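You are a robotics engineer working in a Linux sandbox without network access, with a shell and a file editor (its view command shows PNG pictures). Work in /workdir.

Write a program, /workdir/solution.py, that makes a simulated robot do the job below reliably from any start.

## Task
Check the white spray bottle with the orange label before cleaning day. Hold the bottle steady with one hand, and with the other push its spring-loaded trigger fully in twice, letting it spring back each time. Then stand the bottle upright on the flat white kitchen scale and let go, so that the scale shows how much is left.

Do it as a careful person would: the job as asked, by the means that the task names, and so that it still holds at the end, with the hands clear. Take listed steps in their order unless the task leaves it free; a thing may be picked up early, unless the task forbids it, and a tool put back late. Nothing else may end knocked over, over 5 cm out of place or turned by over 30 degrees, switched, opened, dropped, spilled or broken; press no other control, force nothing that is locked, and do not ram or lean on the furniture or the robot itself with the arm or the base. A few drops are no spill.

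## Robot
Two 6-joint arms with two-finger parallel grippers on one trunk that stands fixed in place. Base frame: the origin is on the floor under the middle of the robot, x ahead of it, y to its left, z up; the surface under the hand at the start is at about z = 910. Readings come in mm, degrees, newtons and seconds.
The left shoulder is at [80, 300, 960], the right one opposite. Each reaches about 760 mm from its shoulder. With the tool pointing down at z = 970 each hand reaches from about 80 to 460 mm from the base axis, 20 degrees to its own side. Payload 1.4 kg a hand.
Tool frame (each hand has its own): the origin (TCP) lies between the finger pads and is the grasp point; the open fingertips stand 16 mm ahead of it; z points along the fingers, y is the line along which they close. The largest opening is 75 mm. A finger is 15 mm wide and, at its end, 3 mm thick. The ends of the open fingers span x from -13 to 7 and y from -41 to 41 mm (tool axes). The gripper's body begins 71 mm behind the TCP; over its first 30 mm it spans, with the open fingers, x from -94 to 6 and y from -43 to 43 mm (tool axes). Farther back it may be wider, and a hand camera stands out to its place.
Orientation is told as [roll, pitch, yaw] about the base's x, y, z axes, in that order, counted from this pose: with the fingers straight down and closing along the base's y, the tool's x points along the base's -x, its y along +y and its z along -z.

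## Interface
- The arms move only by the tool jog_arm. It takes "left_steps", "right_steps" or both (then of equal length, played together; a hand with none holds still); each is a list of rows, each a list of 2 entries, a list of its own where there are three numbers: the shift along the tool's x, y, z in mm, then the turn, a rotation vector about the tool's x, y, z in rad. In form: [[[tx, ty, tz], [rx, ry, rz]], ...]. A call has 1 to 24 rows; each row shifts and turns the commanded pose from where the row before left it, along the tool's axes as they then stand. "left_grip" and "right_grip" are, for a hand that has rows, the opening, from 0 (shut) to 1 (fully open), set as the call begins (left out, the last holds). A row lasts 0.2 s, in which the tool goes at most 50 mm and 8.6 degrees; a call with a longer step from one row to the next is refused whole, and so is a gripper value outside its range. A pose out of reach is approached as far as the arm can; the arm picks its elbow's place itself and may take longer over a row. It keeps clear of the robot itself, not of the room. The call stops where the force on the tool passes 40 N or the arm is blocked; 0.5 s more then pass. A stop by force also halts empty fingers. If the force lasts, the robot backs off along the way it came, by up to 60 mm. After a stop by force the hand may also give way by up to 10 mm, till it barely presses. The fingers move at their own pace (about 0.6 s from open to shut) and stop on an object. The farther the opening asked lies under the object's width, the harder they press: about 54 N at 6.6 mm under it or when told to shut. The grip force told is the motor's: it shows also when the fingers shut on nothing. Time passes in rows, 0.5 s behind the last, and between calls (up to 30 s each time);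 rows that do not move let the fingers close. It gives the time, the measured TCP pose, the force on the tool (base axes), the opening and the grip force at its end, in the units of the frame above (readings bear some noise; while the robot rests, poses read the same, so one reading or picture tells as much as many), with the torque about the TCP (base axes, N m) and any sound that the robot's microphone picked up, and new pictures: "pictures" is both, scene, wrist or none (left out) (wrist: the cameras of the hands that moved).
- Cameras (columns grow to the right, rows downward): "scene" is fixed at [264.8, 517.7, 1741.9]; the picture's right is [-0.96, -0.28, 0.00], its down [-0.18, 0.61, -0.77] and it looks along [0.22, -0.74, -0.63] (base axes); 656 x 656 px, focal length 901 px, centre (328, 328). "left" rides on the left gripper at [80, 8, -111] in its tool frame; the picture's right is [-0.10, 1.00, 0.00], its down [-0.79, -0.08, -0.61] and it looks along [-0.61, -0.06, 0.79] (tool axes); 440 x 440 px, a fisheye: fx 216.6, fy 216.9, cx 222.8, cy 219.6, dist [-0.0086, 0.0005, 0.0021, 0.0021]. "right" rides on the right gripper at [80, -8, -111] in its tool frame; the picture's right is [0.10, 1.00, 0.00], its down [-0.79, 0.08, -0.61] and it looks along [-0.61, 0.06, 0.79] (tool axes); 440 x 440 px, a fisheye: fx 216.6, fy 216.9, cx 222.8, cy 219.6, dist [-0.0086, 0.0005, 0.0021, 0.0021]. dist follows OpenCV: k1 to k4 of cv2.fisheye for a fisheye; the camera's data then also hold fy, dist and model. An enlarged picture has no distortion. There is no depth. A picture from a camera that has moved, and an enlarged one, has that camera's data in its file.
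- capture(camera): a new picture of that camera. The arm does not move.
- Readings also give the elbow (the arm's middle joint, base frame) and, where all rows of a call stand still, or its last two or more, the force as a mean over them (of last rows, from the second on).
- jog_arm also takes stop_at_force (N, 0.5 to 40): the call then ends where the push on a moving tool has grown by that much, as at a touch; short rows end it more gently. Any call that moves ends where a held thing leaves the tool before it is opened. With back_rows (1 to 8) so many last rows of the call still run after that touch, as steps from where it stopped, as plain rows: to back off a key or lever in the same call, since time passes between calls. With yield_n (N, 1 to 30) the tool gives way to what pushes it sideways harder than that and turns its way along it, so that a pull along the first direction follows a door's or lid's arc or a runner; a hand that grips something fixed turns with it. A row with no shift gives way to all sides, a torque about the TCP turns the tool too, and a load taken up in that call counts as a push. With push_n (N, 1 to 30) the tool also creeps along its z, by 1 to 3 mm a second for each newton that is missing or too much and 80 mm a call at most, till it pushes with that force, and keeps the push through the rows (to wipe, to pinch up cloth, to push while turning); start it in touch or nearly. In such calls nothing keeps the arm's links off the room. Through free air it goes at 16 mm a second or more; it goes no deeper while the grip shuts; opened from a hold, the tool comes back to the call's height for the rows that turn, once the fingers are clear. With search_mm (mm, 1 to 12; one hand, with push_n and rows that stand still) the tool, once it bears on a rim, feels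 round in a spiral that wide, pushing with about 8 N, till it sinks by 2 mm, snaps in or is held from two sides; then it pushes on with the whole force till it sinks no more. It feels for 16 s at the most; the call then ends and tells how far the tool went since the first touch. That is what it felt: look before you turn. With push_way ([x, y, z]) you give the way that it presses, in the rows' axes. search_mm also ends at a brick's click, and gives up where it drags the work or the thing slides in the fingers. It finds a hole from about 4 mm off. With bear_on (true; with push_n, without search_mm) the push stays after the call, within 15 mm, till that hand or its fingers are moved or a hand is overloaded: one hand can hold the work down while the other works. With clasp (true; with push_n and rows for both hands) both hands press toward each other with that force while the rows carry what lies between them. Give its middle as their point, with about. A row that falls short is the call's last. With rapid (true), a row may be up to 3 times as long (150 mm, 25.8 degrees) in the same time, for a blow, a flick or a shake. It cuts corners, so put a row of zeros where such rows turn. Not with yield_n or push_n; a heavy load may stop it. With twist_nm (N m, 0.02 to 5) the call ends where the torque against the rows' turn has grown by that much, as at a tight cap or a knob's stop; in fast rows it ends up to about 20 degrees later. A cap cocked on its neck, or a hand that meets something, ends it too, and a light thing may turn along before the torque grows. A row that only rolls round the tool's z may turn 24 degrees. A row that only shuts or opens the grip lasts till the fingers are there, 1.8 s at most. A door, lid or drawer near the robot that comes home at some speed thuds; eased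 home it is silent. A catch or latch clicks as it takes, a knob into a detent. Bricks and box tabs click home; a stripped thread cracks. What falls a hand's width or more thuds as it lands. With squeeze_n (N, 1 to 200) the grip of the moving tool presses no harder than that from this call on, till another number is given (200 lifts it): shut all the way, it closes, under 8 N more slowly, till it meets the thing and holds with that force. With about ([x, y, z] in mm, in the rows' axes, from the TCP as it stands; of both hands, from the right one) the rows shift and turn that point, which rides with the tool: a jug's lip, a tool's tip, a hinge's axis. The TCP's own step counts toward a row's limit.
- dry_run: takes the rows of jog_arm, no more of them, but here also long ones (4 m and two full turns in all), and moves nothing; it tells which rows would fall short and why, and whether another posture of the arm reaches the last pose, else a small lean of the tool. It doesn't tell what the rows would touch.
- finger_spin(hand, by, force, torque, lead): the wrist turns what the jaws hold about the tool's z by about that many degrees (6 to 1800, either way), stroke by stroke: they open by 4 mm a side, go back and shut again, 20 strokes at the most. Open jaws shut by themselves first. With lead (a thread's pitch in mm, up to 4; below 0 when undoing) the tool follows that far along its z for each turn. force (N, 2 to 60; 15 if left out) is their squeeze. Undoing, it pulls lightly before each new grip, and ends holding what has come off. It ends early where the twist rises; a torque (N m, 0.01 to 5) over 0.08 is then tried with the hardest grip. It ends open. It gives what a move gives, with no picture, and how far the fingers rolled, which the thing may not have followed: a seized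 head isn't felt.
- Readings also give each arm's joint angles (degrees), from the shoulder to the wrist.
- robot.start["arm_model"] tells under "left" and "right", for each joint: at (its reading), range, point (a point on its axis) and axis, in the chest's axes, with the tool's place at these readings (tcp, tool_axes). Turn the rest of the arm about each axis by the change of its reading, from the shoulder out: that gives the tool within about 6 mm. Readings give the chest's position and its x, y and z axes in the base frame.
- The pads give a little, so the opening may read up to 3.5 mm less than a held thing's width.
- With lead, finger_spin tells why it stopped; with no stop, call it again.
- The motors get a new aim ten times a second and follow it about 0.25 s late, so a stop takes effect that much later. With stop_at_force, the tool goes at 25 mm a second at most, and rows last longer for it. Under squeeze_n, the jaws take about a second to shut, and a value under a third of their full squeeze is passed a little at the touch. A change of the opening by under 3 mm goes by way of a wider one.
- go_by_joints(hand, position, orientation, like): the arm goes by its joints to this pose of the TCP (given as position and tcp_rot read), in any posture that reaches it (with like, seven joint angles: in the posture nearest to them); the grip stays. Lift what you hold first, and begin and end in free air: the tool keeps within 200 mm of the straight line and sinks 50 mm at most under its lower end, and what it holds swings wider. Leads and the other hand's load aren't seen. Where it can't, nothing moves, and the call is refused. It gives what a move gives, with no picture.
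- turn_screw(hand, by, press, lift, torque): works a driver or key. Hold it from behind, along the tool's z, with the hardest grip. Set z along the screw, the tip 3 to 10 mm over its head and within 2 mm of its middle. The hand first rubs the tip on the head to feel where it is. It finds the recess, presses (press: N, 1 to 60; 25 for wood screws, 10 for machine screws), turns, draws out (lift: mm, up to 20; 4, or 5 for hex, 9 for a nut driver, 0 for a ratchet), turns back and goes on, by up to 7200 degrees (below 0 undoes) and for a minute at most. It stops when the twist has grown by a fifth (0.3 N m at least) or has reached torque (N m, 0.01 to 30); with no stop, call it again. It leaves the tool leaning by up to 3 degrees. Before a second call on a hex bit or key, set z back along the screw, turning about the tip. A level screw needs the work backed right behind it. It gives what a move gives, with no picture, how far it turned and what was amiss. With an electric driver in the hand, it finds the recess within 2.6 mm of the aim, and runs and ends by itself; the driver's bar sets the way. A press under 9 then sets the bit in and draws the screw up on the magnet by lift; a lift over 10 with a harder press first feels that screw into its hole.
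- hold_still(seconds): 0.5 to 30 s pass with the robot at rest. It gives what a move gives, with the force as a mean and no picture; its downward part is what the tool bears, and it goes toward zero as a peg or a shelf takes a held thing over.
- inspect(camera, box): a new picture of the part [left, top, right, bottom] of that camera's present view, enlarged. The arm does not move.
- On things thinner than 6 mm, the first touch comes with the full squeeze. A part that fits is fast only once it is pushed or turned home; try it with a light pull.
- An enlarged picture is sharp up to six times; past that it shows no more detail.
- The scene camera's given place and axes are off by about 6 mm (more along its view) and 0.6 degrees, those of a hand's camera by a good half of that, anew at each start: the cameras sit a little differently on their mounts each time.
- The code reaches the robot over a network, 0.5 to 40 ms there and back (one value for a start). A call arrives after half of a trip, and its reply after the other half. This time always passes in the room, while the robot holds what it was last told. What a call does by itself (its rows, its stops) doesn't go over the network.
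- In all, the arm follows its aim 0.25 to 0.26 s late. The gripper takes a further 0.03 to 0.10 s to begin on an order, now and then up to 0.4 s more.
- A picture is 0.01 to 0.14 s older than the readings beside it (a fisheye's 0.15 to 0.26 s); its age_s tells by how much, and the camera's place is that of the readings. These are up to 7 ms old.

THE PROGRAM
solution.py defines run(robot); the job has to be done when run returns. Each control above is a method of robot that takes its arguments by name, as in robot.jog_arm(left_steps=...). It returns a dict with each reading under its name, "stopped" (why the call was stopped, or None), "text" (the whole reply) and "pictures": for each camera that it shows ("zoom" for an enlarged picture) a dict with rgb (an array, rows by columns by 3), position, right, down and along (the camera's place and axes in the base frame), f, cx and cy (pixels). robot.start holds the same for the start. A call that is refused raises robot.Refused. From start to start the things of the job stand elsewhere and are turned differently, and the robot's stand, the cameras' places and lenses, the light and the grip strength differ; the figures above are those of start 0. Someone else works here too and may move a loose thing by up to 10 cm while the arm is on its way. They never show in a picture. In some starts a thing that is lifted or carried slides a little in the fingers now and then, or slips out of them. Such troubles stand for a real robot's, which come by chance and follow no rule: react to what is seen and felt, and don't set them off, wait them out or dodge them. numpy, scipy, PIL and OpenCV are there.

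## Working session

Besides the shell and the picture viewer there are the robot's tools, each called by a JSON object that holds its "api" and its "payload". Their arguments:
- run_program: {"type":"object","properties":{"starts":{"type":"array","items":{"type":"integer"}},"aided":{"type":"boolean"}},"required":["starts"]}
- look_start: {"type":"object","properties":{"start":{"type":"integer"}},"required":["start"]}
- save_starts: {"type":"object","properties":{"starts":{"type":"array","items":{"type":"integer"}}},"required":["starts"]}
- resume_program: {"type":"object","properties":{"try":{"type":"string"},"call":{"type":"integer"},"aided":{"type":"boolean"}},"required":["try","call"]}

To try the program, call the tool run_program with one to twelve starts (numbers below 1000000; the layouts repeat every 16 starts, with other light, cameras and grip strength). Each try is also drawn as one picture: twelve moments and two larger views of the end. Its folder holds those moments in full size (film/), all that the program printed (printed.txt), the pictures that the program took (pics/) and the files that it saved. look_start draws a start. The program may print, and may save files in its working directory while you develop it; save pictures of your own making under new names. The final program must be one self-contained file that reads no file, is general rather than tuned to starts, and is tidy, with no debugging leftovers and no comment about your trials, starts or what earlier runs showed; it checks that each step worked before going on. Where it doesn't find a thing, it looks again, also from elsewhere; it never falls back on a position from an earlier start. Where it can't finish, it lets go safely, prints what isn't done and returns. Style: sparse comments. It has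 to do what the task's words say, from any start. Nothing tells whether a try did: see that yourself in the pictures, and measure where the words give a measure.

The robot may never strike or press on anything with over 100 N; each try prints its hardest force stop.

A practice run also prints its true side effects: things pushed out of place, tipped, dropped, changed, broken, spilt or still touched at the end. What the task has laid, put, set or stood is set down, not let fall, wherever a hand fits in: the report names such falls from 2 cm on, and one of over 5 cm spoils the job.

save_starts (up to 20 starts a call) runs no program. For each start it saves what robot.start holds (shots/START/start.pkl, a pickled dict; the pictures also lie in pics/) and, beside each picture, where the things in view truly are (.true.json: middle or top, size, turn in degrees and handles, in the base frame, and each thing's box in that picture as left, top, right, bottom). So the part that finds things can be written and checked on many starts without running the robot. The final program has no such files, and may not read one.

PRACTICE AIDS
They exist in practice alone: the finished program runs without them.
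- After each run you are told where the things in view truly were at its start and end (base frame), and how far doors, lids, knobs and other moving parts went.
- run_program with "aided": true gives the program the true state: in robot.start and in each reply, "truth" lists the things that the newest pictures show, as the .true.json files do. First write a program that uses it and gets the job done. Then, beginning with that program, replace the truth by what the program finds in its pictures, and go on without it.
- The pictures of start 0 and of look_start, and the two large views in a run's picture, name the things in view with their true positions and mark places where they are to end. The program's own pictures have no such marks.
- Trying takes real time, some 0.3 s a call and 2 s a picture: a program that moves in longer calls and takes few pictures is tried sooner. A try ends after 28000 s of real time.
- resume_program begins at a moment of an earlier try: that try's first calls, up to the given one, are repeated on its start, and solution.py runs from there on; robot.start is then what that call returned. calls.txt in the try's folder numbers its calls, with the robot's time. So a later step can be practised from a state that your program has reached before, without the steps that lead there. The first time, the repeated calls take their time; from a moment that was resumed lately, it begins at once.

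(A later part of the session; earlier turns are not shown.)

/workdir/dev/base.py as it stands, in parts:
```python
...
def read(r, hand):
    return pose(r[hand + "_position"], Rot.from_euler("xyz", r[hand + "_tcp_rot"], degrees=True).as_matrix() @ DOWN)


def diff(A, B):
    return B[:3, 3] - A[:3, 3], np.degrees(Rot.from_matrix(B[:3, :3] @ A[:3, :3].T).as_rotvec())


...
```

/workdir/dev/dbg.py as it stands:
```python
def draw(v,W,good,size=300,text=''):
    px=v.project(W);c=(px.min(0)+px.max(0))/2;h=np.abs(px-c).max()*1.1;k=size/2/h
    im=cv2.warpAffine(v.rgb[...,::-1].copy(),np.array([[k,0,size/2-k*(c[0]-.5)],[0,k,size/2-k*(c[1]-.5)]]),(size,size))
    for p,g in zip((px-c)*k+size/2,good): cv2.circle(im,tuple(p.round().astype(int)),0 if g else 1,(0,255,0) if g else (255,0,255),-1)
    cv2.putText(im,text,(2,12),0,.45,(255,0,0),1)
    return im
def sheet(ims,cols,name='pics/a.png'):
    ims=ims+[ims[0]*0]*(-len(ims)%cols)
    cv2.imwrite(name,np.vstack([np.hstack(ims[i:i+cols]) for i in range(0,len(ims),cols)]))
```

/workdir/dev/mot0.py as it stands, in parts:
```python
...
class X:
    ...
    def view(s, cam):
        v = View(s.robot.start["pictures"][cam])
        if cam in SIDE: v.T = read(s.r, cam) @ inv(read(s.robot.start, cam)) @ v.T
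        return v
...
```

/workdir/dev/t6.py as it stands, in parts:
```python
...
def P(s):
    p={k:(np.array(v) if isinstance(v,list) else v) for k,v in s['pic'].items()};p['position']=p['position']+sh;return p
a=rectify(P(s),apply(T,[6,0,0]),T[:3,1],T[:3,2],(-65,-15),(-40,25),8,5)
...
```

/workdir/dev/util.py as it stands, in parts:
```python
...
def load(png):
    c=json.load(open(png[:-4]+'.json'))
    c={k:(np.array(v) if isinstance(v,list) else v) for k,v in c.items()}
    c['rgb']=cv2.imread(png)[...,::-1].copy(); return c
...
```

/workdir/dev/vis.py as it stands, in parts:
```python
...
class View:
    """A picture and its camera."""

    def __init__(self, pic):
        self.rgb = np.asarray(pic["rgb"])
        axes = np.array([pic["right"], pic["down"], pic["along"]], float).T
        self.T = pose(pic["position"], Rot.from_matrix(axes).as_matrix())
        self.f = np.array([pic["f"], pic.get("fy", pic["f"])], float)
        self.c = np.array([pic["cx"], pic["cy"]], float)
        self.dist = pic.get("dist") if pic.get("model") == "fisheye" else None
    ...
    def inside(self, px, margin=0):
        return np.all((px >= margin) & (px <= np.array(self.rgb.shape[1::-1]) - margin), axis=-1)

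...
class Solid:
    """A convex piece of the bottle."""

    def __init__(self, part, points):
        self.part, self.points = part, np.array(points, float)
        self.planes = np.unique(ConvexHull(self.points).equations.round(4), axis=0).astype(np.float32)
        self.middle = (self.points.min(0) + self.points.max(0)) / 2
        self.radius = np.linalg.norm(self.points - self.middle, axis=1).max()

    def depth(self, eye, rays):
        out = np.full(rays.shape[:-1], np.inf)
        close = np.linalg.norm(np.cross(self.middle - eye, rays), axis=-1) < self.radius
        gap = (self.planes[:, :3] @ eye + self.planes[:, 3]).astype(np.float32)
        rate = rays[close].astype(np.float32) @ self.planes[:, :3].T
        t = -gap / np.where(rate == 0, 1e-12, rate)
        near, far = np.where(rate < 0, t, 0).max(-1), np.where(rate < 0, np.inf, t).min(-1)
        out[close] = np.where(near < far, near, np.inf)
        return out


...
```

View /workdir/pics/a.png

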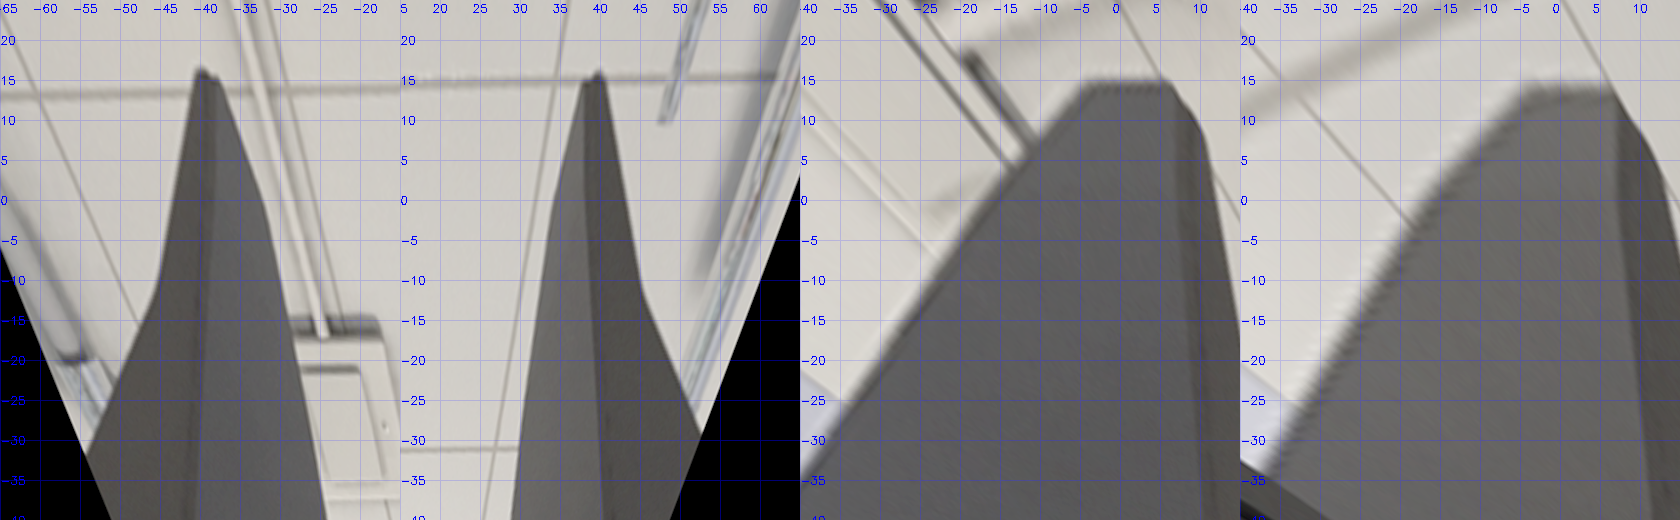

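```bash
cd /workdir && mkdir -p src && cat > src/a_kin.py <<'E'
"""Push a spray bottle's trigger twice while the other hand holds it, then stand it on the kitchen scale.

Lengths are in mm, angles in degrees, forces in newtons; poses are 4 x 4 matrices.
"""
from collections import namedtuple
from functools import cached_property

import cv2
import numpy as np
from scipy.optimize import least_squares
from scipy.spatial import ConvexHull
from scipy.spatial.transform import Rotation

COUNTER = 910.0
UP = np.array([0.0, 0, 1])
norm = np.linalg.norm


class Setback(Exception):
    """A step has not worked."""


# ---------------------------------------------------------------- geometry

def rot(axis, angle):
    c, s = np.cos(np.radians(angle)), np.sin(np.radians(angle))
    return np.array({"x": [[1, 0, 0], [0, c, -s], [0, s, c]],
                     "y": [[c, 0, s], [0, 1, 0], [-s, 0, c]],
                     "z": [[c, -s, 0], [s, c, 0], [0, 0, 1]]}[axis])


def turn_by(vector):
    return Rotation.from_rotvec(np.radians(vector)).as_matrix()


def pose(p, R=None):
    T = np.eye(4)
    T[:3, 3] = p
    if R is not None:
        T[:3, :3] = R
    return T


def inv(T):
    return pose(-T[:3, :3].T @ T[:3, 3], T[:3, :3].T)


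def apply(T, points):
    return np.asarray(points, float) @ T[:3, :3].T + T[:3, 3]


def unit(v):
    return v / norm(v, axis=-1, keepdims=True)


def wrap(angle):
    return (angle + 180.0) % 360.0 - 180.0


def azimuth(v):
    return np.degrees(np.arctan2(v[1], v[0]))


def tilt(T):
    return np.degrees(np.arccos(np.clip(T[2, 2], -1, 1)))


def upright(xy, level, heading):
    return pose([xy[0], xy[1], level], rot("z", heading))


def difference(A, B):
    return B[:3, 3] - A[:3, 3], np.degrees(Rotation.from_matrix(B[:3, :3] @ A[:3, :3].T).as_rotvec())


def count_steps(A, B, mm, degrees):
    shift, turn = difference(A, B)
    return int(max(norm(shift) / mm, norm(turn) / degrees)) + 1


def between(A, B, n):
    shift, turn = difference(A, B)
    return [pose(A[:3, 3] + shift * k / n, turn_by(turn * k / n) @ A[:3, :3]) for k in range(1, n + 1)]


# ---------------------------------------------------------------- the arms' mechanics

SIDE = {"left": 1, "right": -1}
TOOL_DOWN = np.diag([-1.0, 1.0, -1.0])
TOOL_LEVEL = np.array([[0.0, 0, 1], [0, 1, 0], [-1, 0, 0]])
LINKS = [("z", 0, (20, 0, 0)), ("y", 0, (0, 0, 264)), ("y", -90, (245, 0, 60)),
         ("y", 0, (74, 0, 0)), ("z", 0, (0, 0, 0)), ("x", 0, (166.3, 0, -44))]
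LOW = np.array([-120.0, -30, 20, -87, -86, -116])
HIGH = np.array([120.0, 110, 173, 87.5, 86, 116])
STIFFNESS = np.array([80e3, 80e3, 80e3, 10e3, 10e3, 10e3])  # N mm per radian
FRICTION = np.array([0.22, 0.7, 0.45, 0.45, 0.35, 0.4])  # degrees by which a moving joint trails


def facing(heading, dip=0.0):
    return rot("z", heading) @ rot("y", dip) @ TOOL_LEVEL


def shoulder(hand):
    return np.array([60.0, 300 * SIDE[hand], 960])


def chain(hand, joints):
    """The tool's pose, and a point on each joint's axis with its direction."""
    p, R, points, axes = shoulder(hand), np.eye(3), [], []
    for angle, (axis, zero, link) in zip(joints, LINKS):
        points.append(p)
        axes.append(R[:, "xyz".index(axis)])
        R = R @ rot(axis, angle + zero)
        p = p + R @ link
    return pose(p, R @ TOOL_LEVEL), np.array(points), np.array(axes)


def forward(hand, joints):
    return chain(hand, joints)[0]


def inverse(hand, T):
    """Joint angles for a tool pose; they break the limits if it is out of reach."""
    R = T[:3, :3]
    wrist = apply(T, [-44, 0, -166.3]) - shoulder(hand)
    swivel = azimuth(wrist)
    z = rot("z", -swivel) @ R[:, 2]
    yaw = np.degrees(np.arcsin(np.clip(z[1], -1, 1)))
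    dip = azimuth([z[0], -z[2]])
    roll = azimuth(((rot("z", swivel) @ rot("y", dip) @ rot("z", yaw)).T @ R)[1:, 1])
    out, _, up = rot("z", -swivel) @ wrist - [20, 0, 0] - rot("y", dip) @ [74, 0, 0]
    a, b, d = 264.0, np.hypot(245, 60), np.hypot(out, up)
    cosines = (a * a + d * d - b * b) / (2 * a * d), (d * d - a * a - b * b) / (2 * a * b)
    rise, bend = np.degrees(np.arccos(np.clip(cosines, -1, 1)))
    lean, elbow = azimuth([up, out]) - rise, bend + azimuth([245, 60])
    return np.array([swivel, lean, elbow, wrap(dip - lean - elbow + 90), yaw, roll])


def wind_up(hand, joints, force):
    """How far the soft joints must be commanded past their place for the tool to exert this force."""
    T, points, axes = chain(hand, joints)
    return np.degrees(np.cross(axes, T[:3, 3] - points) @ force / STIFFNESS)


def finger_blocks(width):
    """The corners of the fingers' convex pieces in the tool frame."""
    waist = [(6, 0, -11), (6, 7.8, -11), (-24, 0, -11)]
    end = [(6, 0, 15), (6, 3.3, 16), (-4, 0, 15), (-4, 3.3, 15), (-12, 0, 6)]
    root = [(6, 0, -58), (6, 27, -58), (-53, 0, -58)]
    return [(np.array(waist + part) + [0, width / 2, 0]) * [1, side, 1] for side in (-1, 1) for part in (end, root)]
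E
cat > src/b_vis.py <<'E'


# ---------------------------------------------------------------- pictures

class View:
    """A picture and its camera."""

    def __init__(self, picture):
        self.rgb = np.asarray(picture["rgb"])
        axes = np.array([picture["right"], picture["down"], picture["along"]], float).T
        self.T = pose(picture["position"], Rotation.from_matrix(axes).as_matrix())
        self.f = np.array([picture["f"], picture.get("fy", picture["f"])], float)
        self.c = np.array([picture["cx"], picture["cy"]], float)
        self.fisheye = [*picture["dist"][::-1], 1] if picture.get("model") == "fisheye" else None
        self.clear = np.pad(np.ones(np.subtract(self.rgb.shape[:2], 8), np.float32), 4)

    @property
    def eye(self):
        return self.T[:3, 3]

    def project(self, points):
        d = apply(inv(self.T), points)
        if self.fisheye is None:
            return self.c + self.f * d[..., :2] / np.maximum(d[..., 2:], 1)
        r = norm(d[..., :2], axis=-1, keepdims=True) + 1e-9
        t = np.arctan2(r, d[..., 2:])
        return self.c + self.f * d[..., :2] / r * t * np.polyval(self.fisheye, t * t)

    def rays(self, pixels):
        m = (np.asarray(pixels, float) - self.c) / self.f
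        r = norm(m, axis=-1, keepdims=True) + 1e-9
        t = np.arctan(r)
        if self.fisheye is not None:
            for _ in range(6):
                t = r / np.polyval(self.fisheye, t * t)
        return np.concatenate([m / r * np.sin(t), np.cos(t)], -1) @ self.T[:3, :3].T

    def at_level(self, ray, z):
        return self.eye + ray * (z - self.eye[2]) / ray[2]

    def sample(self, image, points):
        at = np.atleast_2d(*(self.project(points) - 0.5).astype(np.float32).T)
        return cv2.remap(image, at[0].T.copy(), at[1].T.copy(), cv2.INTER_LINEAR)

    def silhouette(self, blocks):
        mask = np.zeros(self.rgb.shape[:2], np.uint8)
        for corners in blocks:
            hull = cv2.convexHull(((self.project(corners) - 0.5) * 16).round().astype(np.int32))
            cv2.fillConvexPoly(mask, hull, 1, shift=4)
        return mask.astype(np.float32)

    def hide(self, blocks):
        self.clear *= 1 - cv2.dilate(self.silhouette(blocks), np.ones((11, 11)))

    @cached_property
    def gradients(self):
        image = cv2.GaussianBlur(np.log(self.rgb.astype(np.float32) + 80), (0, 0), 0.9) * 1.7
        return cv2.Sobel(image, -1, 1, 0) / 8, cv2.Sobel(image, -1, 0, 1) / 8

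    @cached_property
    def orange(self):
        r, g, b = np.moveaxis(cv2.GaussianBlur(self.rgb.astype(np.float32), (0, 0), 0.6), 2, 0)
        vivid = (r - b > 0.48 * r) & (r - b > 32)
        return (vivid & (g - b < 0.54 * (r - b)) & (g - b > 0.1 * (r - b))).astype(np.float32)


def sight_axes(eye, point, up=UP):
    ahead = unit(point - eye)
    across = unit(np.cross(ahead, up))
    return across, np.cross(ahead, across), ahead


def slopes(image):
    image = cv2.GaussianBlur(image.astype(np.float32), (0, 0), 1.3)
    return np.dstack([cv2.Sobel(image, -1, 1, 0), cv2.Sobel(image, -1, 0, 1)]) / 8


def edge_directions(grey, faint):
    g = slopes(np.log(grey + 20.0))
    return g / np.hypot(norm(g, axis=2, keepdims=True), faint)


def slide_outline(edges, outline):
    """The best agreement (up to 1) of an outline's slopes with the edges, and its top left corner there."""
    _, best, _, corner = cv2.minMaxLoc(cv2.matchTemplate(edges, outline, cv2.TM_CCORR))
    return best / norm(outline, axis=2).sum(), np.array(corner)


def camera_shift(view, tool, width):
    """How far a hand's camera sits from its given place (tool axes), judged by the open fingertips, or None."""
    edges = edge_directions(view.rgb.max(2), 0.04)
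    outline = -slopes(view.silhouette([apply(tool, block) for block in finger_blocks(width)]))
    A, b = np.zeros((3, 3)), np.zeros(3)
    for side in (-1, 1):
        tip = apply(tool, [0, side * (width / 2 + 2), 4])
        u, v = view.project(tip).astype(int)
        left, top = max(u - 80, 0), max(v - 80, 0)
        score, corner = slide_outline(edges[top:v + 80, left:u + 80], outline[v - 35:v + 35, u - 35:u + 35])
        if score < 0.45:
            return None
        ray = view.rays(view.project(tip) + corner + [left - u + 35, top - v + 35])
        aside = np.eye(3) - np.outer(ray, ray)
        A, b = A + aside, b + aside @ (tip - view.eye)
    shift = np.linalg.solve(A, b) @ tool[:3, :3]
    return shift if norm(shift) < 25 else None


# ---------------------------------------------------------------- the scale

SCALE_HALF = np.array([110.0, 85.0])
SCALE_TOP = COUNTER + 18
PAN = np.array([18.0, 0, 0])  # the scale's x runs from its display toward the pan


def scale_distance(points):
    """Distance from the scale's rounded rim, in its own frame; negative inside."""
    return norm(np.maximum(np.abs(points[..., :2]) - SCALE_HALF + 18, 0), axis=-1) - 18


def level_grid(half_x, half_y):
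    x, y = np.meshgrid(np.arange(-half_x, half_x + 1, 2.0), np.arange(-half_y, half_y + 1, 2.0))
    return np.dstack([x, y, 0 * x])


def find_scale(view, near, reach, headings):
    """The pose of the scale's top within reach of a place, and how much of its rim shows there."""
    area = level_grid(*np.add(reach, 140)) + [near[0], near[1], SCALE_TOP]
    white = cv2.morphologyEx(view.sample(view.rgb.min(2), area), cv2.MORPH_OPEN, np.ones((7, 7)))
    shown = cv2.erode(view.sample(view.clear, area), np.ones((5, 5)))
    edges = edge_directions(white, 0.03) * shown[..., None]
    found = []
    for heading in headings:
        plate = np.clip(0.5 - scale_distance(level_grid(140, 140) @ rot("z", heading)) / 2, 0, 1)
        score, (u, v) = slide_outline(edges, slopes(plate))
        found.append((score, upright(area[v + 70, u + 70], SCALE_TOP, heading)))
    return max(found, key=lambda f: f[0])[::-1]


def shows_display(view, scale):
    """Whether the greenish display lies where this pose of the scale puts it."""
    def green(centre):
        r, g, b = np.moveaxis(np.log(view.sample(view.rgb, apply(scale, level_grid(12, 24) + centre)) + 10.0), 2, 0)
        return np.median(2 * g - r - b)

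    return green([-86, 10, 0]) - green([-40, 10, 0])


# ---------------------------------------------------------------- the bottle
# Its frame: the origin under its foot, z up the neck, x toward the nozzle.

class Solid:
    """A convex piece of the bottle."""

    def __init__(self, part, points):
        self.part, self.points = part, np.array(points, float)
        self.planes = np.unique(ConvexHull(self.points).equations.round(4), axis=0).astype(np.float32)
        self.middle = (self.points.min(0) + self.points.max(0)) / 2
        self.radius = norm(self.points - self.middle, axis=1).max()

    def depth(self, eye, rays):
        out = np.full(rays.shape[:-1], np.inf)
        close = norm(np.cross(self.middle - eye, rays), axis=-1) < self.radius
        gap = (self.planes[:, :3] @ eye + self.planes[:, 3]).astype(np.float32)
        rate = rays[close].astype(np.float32) @ self.planes[:, :3].T
        t = -gap / np.where(rate == 0, 1e-12, rate)
        near, far = np.where(rate < 0, t, 0).max(-1), np.where(rate < 0, np.inf, t).min(-1)
        out[close] = np.where(near < far, near, np.inf)
        return out


def ring(z, a, b=None, power=2.0):
    t = np.arange(32) * np.pi / 16
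    c, s = np.cos(t), np.sin(t)
    k = (np.abs(c) ** power + np.abs(s) ** power) ** (-1 / power)
    return list(np.c_[a * c * k, (b or a) * s * k, np.full(32, z)])


def slab(half, bevel, *profile):
    profile = np.array(profile, float)
    ahead, behind = unit(np.roll(profile, -1, 0) - profile), unit(np.roll(profile, 1, 0) - profile)
    inset = profile + bevel * (ahead + behind) / np.abs(ahead[:, :1] * behind[:, 1:] - ahead[:, 1:] * behind[:, :1])
    return [(x, side * y, z) for rim, y in ((profile, half - bevel), (inset, half)) for x, z in rim for side in (-1, 1)]


BODY = [(5, 52.9, 29.3, 2.61), (85, 52.9, 29.3, 2.61), (97, 52.8, 28.7, 2.66), (109, 50.4, 27.5, 2.62),
        (121, 44.8, 24.4, 2.6), (135, 37.4, 20.3, 2.57), (150, 29.6, 20.4, 2.37), (162, 23.2, 20, 2.17),
        (174, 16.9, 16.6), (181, 14.2), (188, 13.5), (208, 13.5)]
PARTS = [
    Solid("collar", ring(208, 16.2) + ring(226.2, 16.2)),
    Solid("stem", ring(226.2, 10.4) + ring(241, 10.4)),
    Solid("nozzle", slab(7.8, 0.8, (44.3, 251.7), (57.3, 251.7), (57.3, 266.4), (44.3, 266.4))),
    Solid("trigger", slab(6.5, 0.6, (30.3, 246.1), (39.6, 247.2), (46.4, 220), (39.2, 222.1))),
    Solid("trigger", slab(6.5, 0.6, (46.4, 220), (43.4, 201), (38.4, 201), (39.2, 222.1))),
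    Solid("head", slab(11.7, 1.6, (-15.8, 236.4), (11.5, 238.9), (43.8, 248.6), (43, 269.4), (-20.6, 266),
                       (-28.2, 262.7))),
    Solid("head", slab(11.7, 1.6, (-20.6, 266), (-28.2, 262.7), (-32, 257.1), (-39.3, 230.4), (-33.4, 225.3),
                       (-15.8, 236.4))),
] + [Solid("body", ring(*a) + ring(*b)) for a, b in zip(BODY, BODY[1:])]
NAMES = np.array([solid.part for solid in PARTS] + [""])
ORANGE = np.isin(NAMES, ["collar", "stem", "nozzle", "trigger"])
HEAD = np.array([0.0, 0, 230])
PIVOT = np.array([33.0, 0, 248])
FULL_PULL = 20.0

Sighting = namedtuple("Sighting", "pose pull share")


def hinge(pull):
    return pose(PIVOT, rot("y", pull)) @ pose(-PIVOT)


def first_hit(eye, targets, pull):
    """Index of the piece seen from eye toward each target, -1 for none."""
    back = inv(hinge(pull))
    rays = unit(targets - eye)
    depth = np.array([s.depth(apply(back, eye), rays @ back[:3, :3].T) if s.part == "trigger" else s.depth(eye, rays)
                      for s in PARTS])
    return np.where(np.isfinite(depth.min(0)), depth.argmin(0), -1)


def borders(eye, pull):
    """The parts' borders as seen from eye: points, outward directions and the piece of each."""
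    across, down, ahead = sight_axes(eye, 150 * UP)
    points, normals, owner = [], [], []
    for i, solid in enumerate(PARTS):
        V = apply(hinge(pull), solid.points) if solid.part == "trigger" else solid.points
        flat = (V - eye) @ np.c_[across, down] / np.maximum((V - eye) @ ahead, 1)[:, None]
        hull = V[ConvexHull(flat).vertices]
        edge = np.roll(hull, -1, 0) - hull
        way = np.r_[0, np.cumsum(norm(np.cross(edge, unit(hull - eye)), axis=1))]
        at = np.arange(0.5, way[-1], 1.2 if V[:, 2].max() > 200 else 2.5)
        k = np.searchsorted(way, at) - 1
        P = hull[k] + edge[k] * ((at - way[k]) / np.diff(way)[k])[:, None]
        points.append(P)
        normals.append(unit(np.cross(edge[k], P - eye)))
        owner.append(np.full(len(P), i))
    P, N, owner = map(np.concatenate, (points, normals, owner))
    keep = (first_hit(eye, P - 0.1 * N, pull) == owner) & (NAMES[first_hit(eye, P + 0.4 * N, pull)] != NAMES[owner])
    return P[keep], N[keep], owner[keep]


def match_bottle(view, guess, turns, reach):
    """Scores and rough poses near a guess, best first, from sliding the orange parts over the picture."""
    centre = apply(guess, HEAD)
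    across, down, _ = sight_axes(view.eye, centre, guess[:3, 2])
    plane = pose(centre, np.c_[across, down, np.cross(across, down)])
    seen = cv2.GaussianBlur(view.sample(view.orange, apply(plane, level_grid(66 + reach, 66 + reach))), (0, 0), 1.0)
    found = []
    for turn in turns:
        B = guess @ pose([0, 0, 0], rot("z", turn))
        hits = first_hit(apply(inv(B), view.eye), apply(inv(B) @ plane, level_grid(66, 66)), 0)
        model = cv2.GaussianBlur(ORANGE[hits].astype(np.float32), (0, 0), 1.0)
        both = cv2.matchTemplate(seen, model, cv2.TM_CCORR)
        either = cv2.matchTemplate(seen * seen, np.ones_like(model), cv2.TM_CCORR) + (model * model).sum() + 1
        _, best, _, (u, v) = cv2.minMaxLoc(2 * both / either)
        found.append((best, pose((2 * u - reach) * across + (2 * v - reach) * down) @ B))
    return sorted(found, key=lambda f: -f[0])


def spot_bottles(view):
    """Rough poses, best first, of what looks like the head of a standing bottle anywhere on the counter."""
    _, _, stats, centres = cv2.connectedComponentsWithStats(view.orange.astype(np.uint8))
    tried, found = [], []
    for k in np.argsort(-stats[1:, 4])[:30] + 1:
        ray = view.rays(centres[k] + 0.5)
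        p = view.at_level(ray, COUNTER + 222)
        plausible = stats[k, 4] >= 6 and (p - view.eye) @ ray > 100 and 330 < p[0] < 900 and abs(p[1]) < 550
        if plausible and all(norm(p - q) > 25 for q in tried):
            tried.append(p)
            found.append(match_bottle(view, upright(p, COUNTER, 0), range(0, 360, 15), 50)[0])
    return [B for score, B in sorted(found, key=lambda f: -f[0]) if score > 0.5]


def nearest_edges(view, points, normals, spread):
    """For each point, the way along its normal to the likeliest edge in the picture, and that edge's strength."""
    px = view.project(points)
    along = unit(view.project(points + np.cross(normals, unit(points - view.eye))) - px)
    outward = along[:, ::-1] * [1, -1]
    scale = ((view.project(points + normals) - px) * outward).sum(1)
    steps = np.linspace(-2.5, 2.5, 41)
    spread = np.maximum(spread, 0.7 / np.abs(scale))
    at = (px[:, None] - 0.5 + (outward * (scale * spread)[:, None])[:, None] * steps[:, None]).astype(np.float32)
    gx, gy = (cv2.remap(g, at[..., 0], at[..., 1], cv2.INTER_CUBIC) for g in view.gradients)
    across, beside = (((gx * d[:, :1, None] + gy * d[:, 1:, None]) ** 2).sum(2) for d in (outward, along))
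    g = np.sqrt(np.maximum(across - 3 * beside, 0))
    a, b, c = g[:, :-2], g[:, 1:-1], g[:, 2:]
    strength = ((b > a) & (b >= c)) * b * b / (b * b + 0.04 ** 2)
    k = (strength * (1 + 2 * b) * np.exp(-steps[1:-1] ** 2 / 2)).argmax(1)
    a, b, c, strength = (v[np.arange(len(k)), k] for v in (a, b, c, strength))
    return spread * (steps[k + 1] + 0.125 * np.clip(0.5 * (a - c) / (a - 2 * b + c - 1e-9), -1, 1)), strength


def fit_bottle(view, guess, lean=4.0, pull=None):
    """Refine a pose, and the trigger's pull if one is given, till the model's borders lie on the picture's edges."""
    centre = apply(guess, HEAD)
    home = np.r_[np.zeros(6), pull or 0]
    prior = 1 / np.array([30, 30, 30, lean, lean, 15, 0.01 if pull is None else 30]) ** 2
    x, B = home, guess
    for i, soft in enumerate((3, 3, 2.5, 2, 2, 1.5, 1.5, 1, 1, 0.8, 0.6, 0.5, 0.4, 0.4, 0.4)):
        if i % 3 == 0 or pull is not None:
            P, N, owner = borders(apply(inv(B), view.eye), x[6])
            shown = view.sample(view.clear, apply(B, P)).ravel() > 0.5 if len(P) else []
            if np.sum(shown) < 60:
                return Sighting(guess, 0, 0)
            P, N, owner = P[shown], N[shown], owner[shown]
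        points, normals = apply(B, P), N @ B[:3, :3].T
        spread = soft * (0.7 + norm(P - HEAD, axis=1) / 70)
        gap, strength = nearest_edges(view, points, normals, spread)
        weight = strength / (1 + (gap / spread) ** 2) ** 2
        swing = np.cross(P - PIVOT, N)[:, 1] * (NAMES[owner] == "trigger")
        J = np.c_[normals, np.radians(np.cross(points - apply(B, HEAD), normals)), np.radians(swing)]
        x = x + np.linalg.solve(J.T @ (J * weight[:, None]) + np.diag(prior), J.T @ (weight * gap) - prior * (x - home))
        B = pose(centre + x[:3], turn_by(x[3:6])) @ pose(-centre) @ guess
    good = (np.abs(gap) < 0.7) & (strength > 0.3)
    view.dbg = points, good  #DBG
    return Sighting(B, x[6], good.mean())


def on_support(view, B, level):
    """The upright pose with its foot at this level that looks from this camera as B does."""
    return upright(view.at_level(apply(B, HEAD) - view.eye, level + HEAD[2]), level, azimuth(B[:, 0]))
E
cat > dev/t7.py <<'E'
import sys,pickle,glob,time,json; sys.path.insert(0,'/workdir/dev')
exec(open('src/a_kin.py').read()+open('src/b_vis.py').read()+open('dev/dbg.py').read())
np.set_printoptions(precision=1, suppress=True, linewidth=170)
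for f in sorted(glob.glob('runs/006_*/log.pkl')):
    S=pickle.load(open(f,'rb'))[1]
    for s in S:
        if s['tag']=='fingers':
            h=s['cam'];v=View(s['pic'])
            print(h,camera_shift(v,s['tool'][h],s['width'][h]))
for d in sorted(glob.glob('shots/*'),key=lambda d:int(d[6:])):
    st=pickle.load(open(d+'/start.pkl','rb'));T={t['name']:t for t in json.load(open(d+'/pics/000_scene.true.json'))['things']}
    v=View(st['pictures']['scene']);t=time.time()
    S,sc=find_scale(v,(600,-50),(250,450),range(-90,90,6));t1=time.time()-t
    B=spot_bottles(v);t2=time.time()-t-t1
    b=T['spray bottle'];C=on_support(v,B[0],910)
    print(d,'scale %.2f'%sc,S[:2,3]-T['kitchen scale']['centre'][:2],azimuth(S[:,0]).round(),'disp %.2f %.2f'%(shows_display(v,S),shows_display(v,S@pose([0,0,0],rot('z',180)))),'bottle',len(B),C[:2,3]-b['centre'][:2],wrap(azimuth(C[:,0])-b['yaw']-180).round(),'%.1f %.1f'%(t1,t2),b['centre'][:2],wrap(b['yaw']+180),T['kitchen scale']['centre'][:2],T['kitchen scale']['yaw'],T.get('measuring jug',{}).get('centre'))
E
python dev/t7.py
```

```text
left [-3.1 -0.9  0.3]
right [6.3 2.  0.1]
left [-3.2 -3.5  4.5]
right [ 0.5 -5.   0.2]
left [-2.4  0.4  6.3]
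right [-6.9  1.6  8.5]
left [ 4.8 -1.3 -3.2]
right [2.3 1.2 3.8]
shots/0 scale 0.90 [-14.  -4.] 0.0 disp 0.12 -0.01 bottle 3 [-7.7 -6.5] -8.0 0.4 0.5 [589.0, -2.0] -82.0 [510.0, -248.0] -90.0 [750.0, -78.0, 982.0]
shots/1 scale 0.63 [ 2. -4.] 0.0 disp 0.14 -0.01 bottle 6 [ 1.3 -2.1] 1.0 0.3 0.9 [551.0, 11.0] -106.0 [560.0, -256.0] -90.0 None
shots/2 scale 0.86 [-5. -6.] 0.0 disp 0.12 -0.00 bottle 7 [-4.4 -5.1] 0.0 0.3 1.0 [590.0, 69.0] -90.0 [537.0, -150.0] -90.0 [777.0, 20.0, 982.0]
shots/3 scale 0.83 [-2. 10.] 0.0 disp 0.11 0.00 bottle 5 [-1.6  8.4] -2.0 0.3 0.7 [581.0, -15.0] -103.0 [510.0, -234.0] -90.0 [750.0, -65.0, 982.0]
shots/4 scale 0.90 [-18.   1.] 0.0 disp 0.13 -0.00 bottle 2 [-13.3   2.4] 1.0 0.3 0.3 [583.0, 139.0] 179.0 [560.0, -155.0] -90.0 None
shots/5 scale 0.87 [-10.   8.] 0.0 disp 0.11 -0.01 bottle 5 [-7.3  5.3] -2.0 0.3 0.7 [612.0, 129.0] -103.0 [560.0, -170.0] -90.0 None
shots/6 scale 0.82 [6. 4.] 0.0 disp 0.12 -0.00 bottle 3 [ 6.1 -2.8] -5.0 0.3 0.4 [548.0, 89.0] 125.0 [510.0, -98.0] -90.0 None
shots/7 scale 0.80 [ -6. -11.] 0.0 disp 0.12 -0.00 bottle 4 [ -3.5 -11.9] 7.0 0.3 0.8 [549.0, 4.0] 68.0 [510.0, -203.0] -90.0 [750.0, -33.0, 982.0]
shots/8 scale 0.83 [-8.  8.] 0.0 disp 0.02 -0.02 bottle 3 [-10.7   8.6] -2.0 0.3 0.5 [555.0, 180.0] -43.0 [560.0, -138.0] -90.0 None
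shots/9 scale 0.79 [  4. -15.] 0.0 disp 0.11 -0.00 bottle 6 [  7.1 -18.1] 3.0 0.3 0.8 [510.0, -50.0] 27.0 [510.0, -291.0] -90.0 None
shots/10 scale 0.60 [  2. -15.] 0.0 disp 0.11 -0.01 bottle 4 [  6.3 -14.3] 7.0 0.3 0.7 [566.0, 40.0] -172.0 [560.0, -127.0] -90.0 None
shots/11 scale 0.90 [2. 6.] 0.0 disp 0.13 -0.00 bottle 5 [5.2 7.4] -1.0 0.3 0.8 [565.0, 14.0] -119.0 [510.0, -196.0] -90.0 [750.0, -26.0, 982.0]
shots/12 scale 0.62 [  8. -20.] 0.0 disp 0.13 -0.02 bottle 5 [  7.7 -15.7] -2.0 0.3 0.7 [511.0, 40.0] 17.0 [510.0, -226.0] -90.0 [750.0, -56.0, 982.0]
shots/13 scale 0.89 [8. 0.] 0.0 disp 0.11 0.00 bottle 3 [ 7.5 -1.4] -5.0 0.3 0.7 [583.0, 35.0] -145.0 [560.0, -256.0] -90.0 None
shots/14 scale 0.57 [ 6. 31.] 0.0 disp -0.04 -0.00 bottle 4 [10.6 26.6] -4.0 0.3 0.6 [520.0, 27.0] -71.0 [510.0, -287.0] -90.0 [750.0, -118.0, 982.0]
shots/15 scale 0.86 [-3. 10.] 0.0 disp 0.12 0.00 bottle 3 [-2.4  5.6] 4.0 0.3 0.4 [690.0, 41.0] 86.0 [599.0, -150.0] -90.0 None
```

{"api": "save_starts", "payload": {"starts": [16,17,18,19,20,21,22,23,24,25,26,27,28,29,30,31,40,46,56,62]}}

```text
shots/16: start.pkl, pics/000_scene.true.json, pics/000_right.true.json, pics/000_left.true.json
shots/17: start.pkl, pics/000_scene.true.json, pics/000_right.true.json, pics/000_left.true.json
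shots/18: start.pkl, pics/000_scene.true.json, pics/000_right.true.json, pics/000_left.true.json
shots/19: start.pkl, pics/000_scene.true.json, pics/000_right.true.json, pics/000_left.true.json
shots/20: start.pkl, pics/000_scene.true.json, pics/000_right.true.json, pics/000_left.true.json
shots/21: start.pkl, pics/000_scene.true.json, pics/000_right.true.json, pics/000_left.true.json
shots/22: start.pkl, pics/000_scene.true.json, pics/000_right.true.json, pics/000_left.true.json
shots/23: start.pkl, pics/000_scene.true.json, pics/000_right.true.json, pics/000_left.true.json
shots/24: start.pkl, pics/000_scene.true.json, pics/000_right.true.json, pics/000_left.true.json
shots/25: start.pkl, pics/000_scene.true.json, pics/000_right.true.json, pics/000_left.true.json
shots/26: start.pkl, pics/000_scene.true.json, pics/000_right.true.json, pics/000_left.true.json
shots/27: start.pkl, pics/000_scene.true.json, pics/000_right.true.json, pics/000_left.true.json
shots/28: start.pkl, pics/000_scene.true.json, pics/000_right.true.json, pics/000_left.true.json
shots/29: start.pkl, pics/000_scene.true.json, pics/000_right.true.json, pics/000_left.true.json
shots/30: start.pkl, pics/000_scene.true.json, pics/000_right.true.json, pics/000_left.true.json
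shots/31: start.pkl, pics/000_scene.true.json, pics/000_right.true.json, pics/000_left.true.json
shots/40: start.pkl, pics/000_scene.true.json, pics/000_right.true.json, pics/000_left.true.json
shots/46: start.pkl, pics/000_scene.true.json, pics/000_right.true.json, pics/000_left.true.json
shots/56: start.pkl, pics/000_scene.true.json, pics/000_right.true.json, pics/000_left.true.json
shots/62: start.pkl, pics/000_scene.true.json, pics/000_right.true.json, pics/000_left.true.json
```

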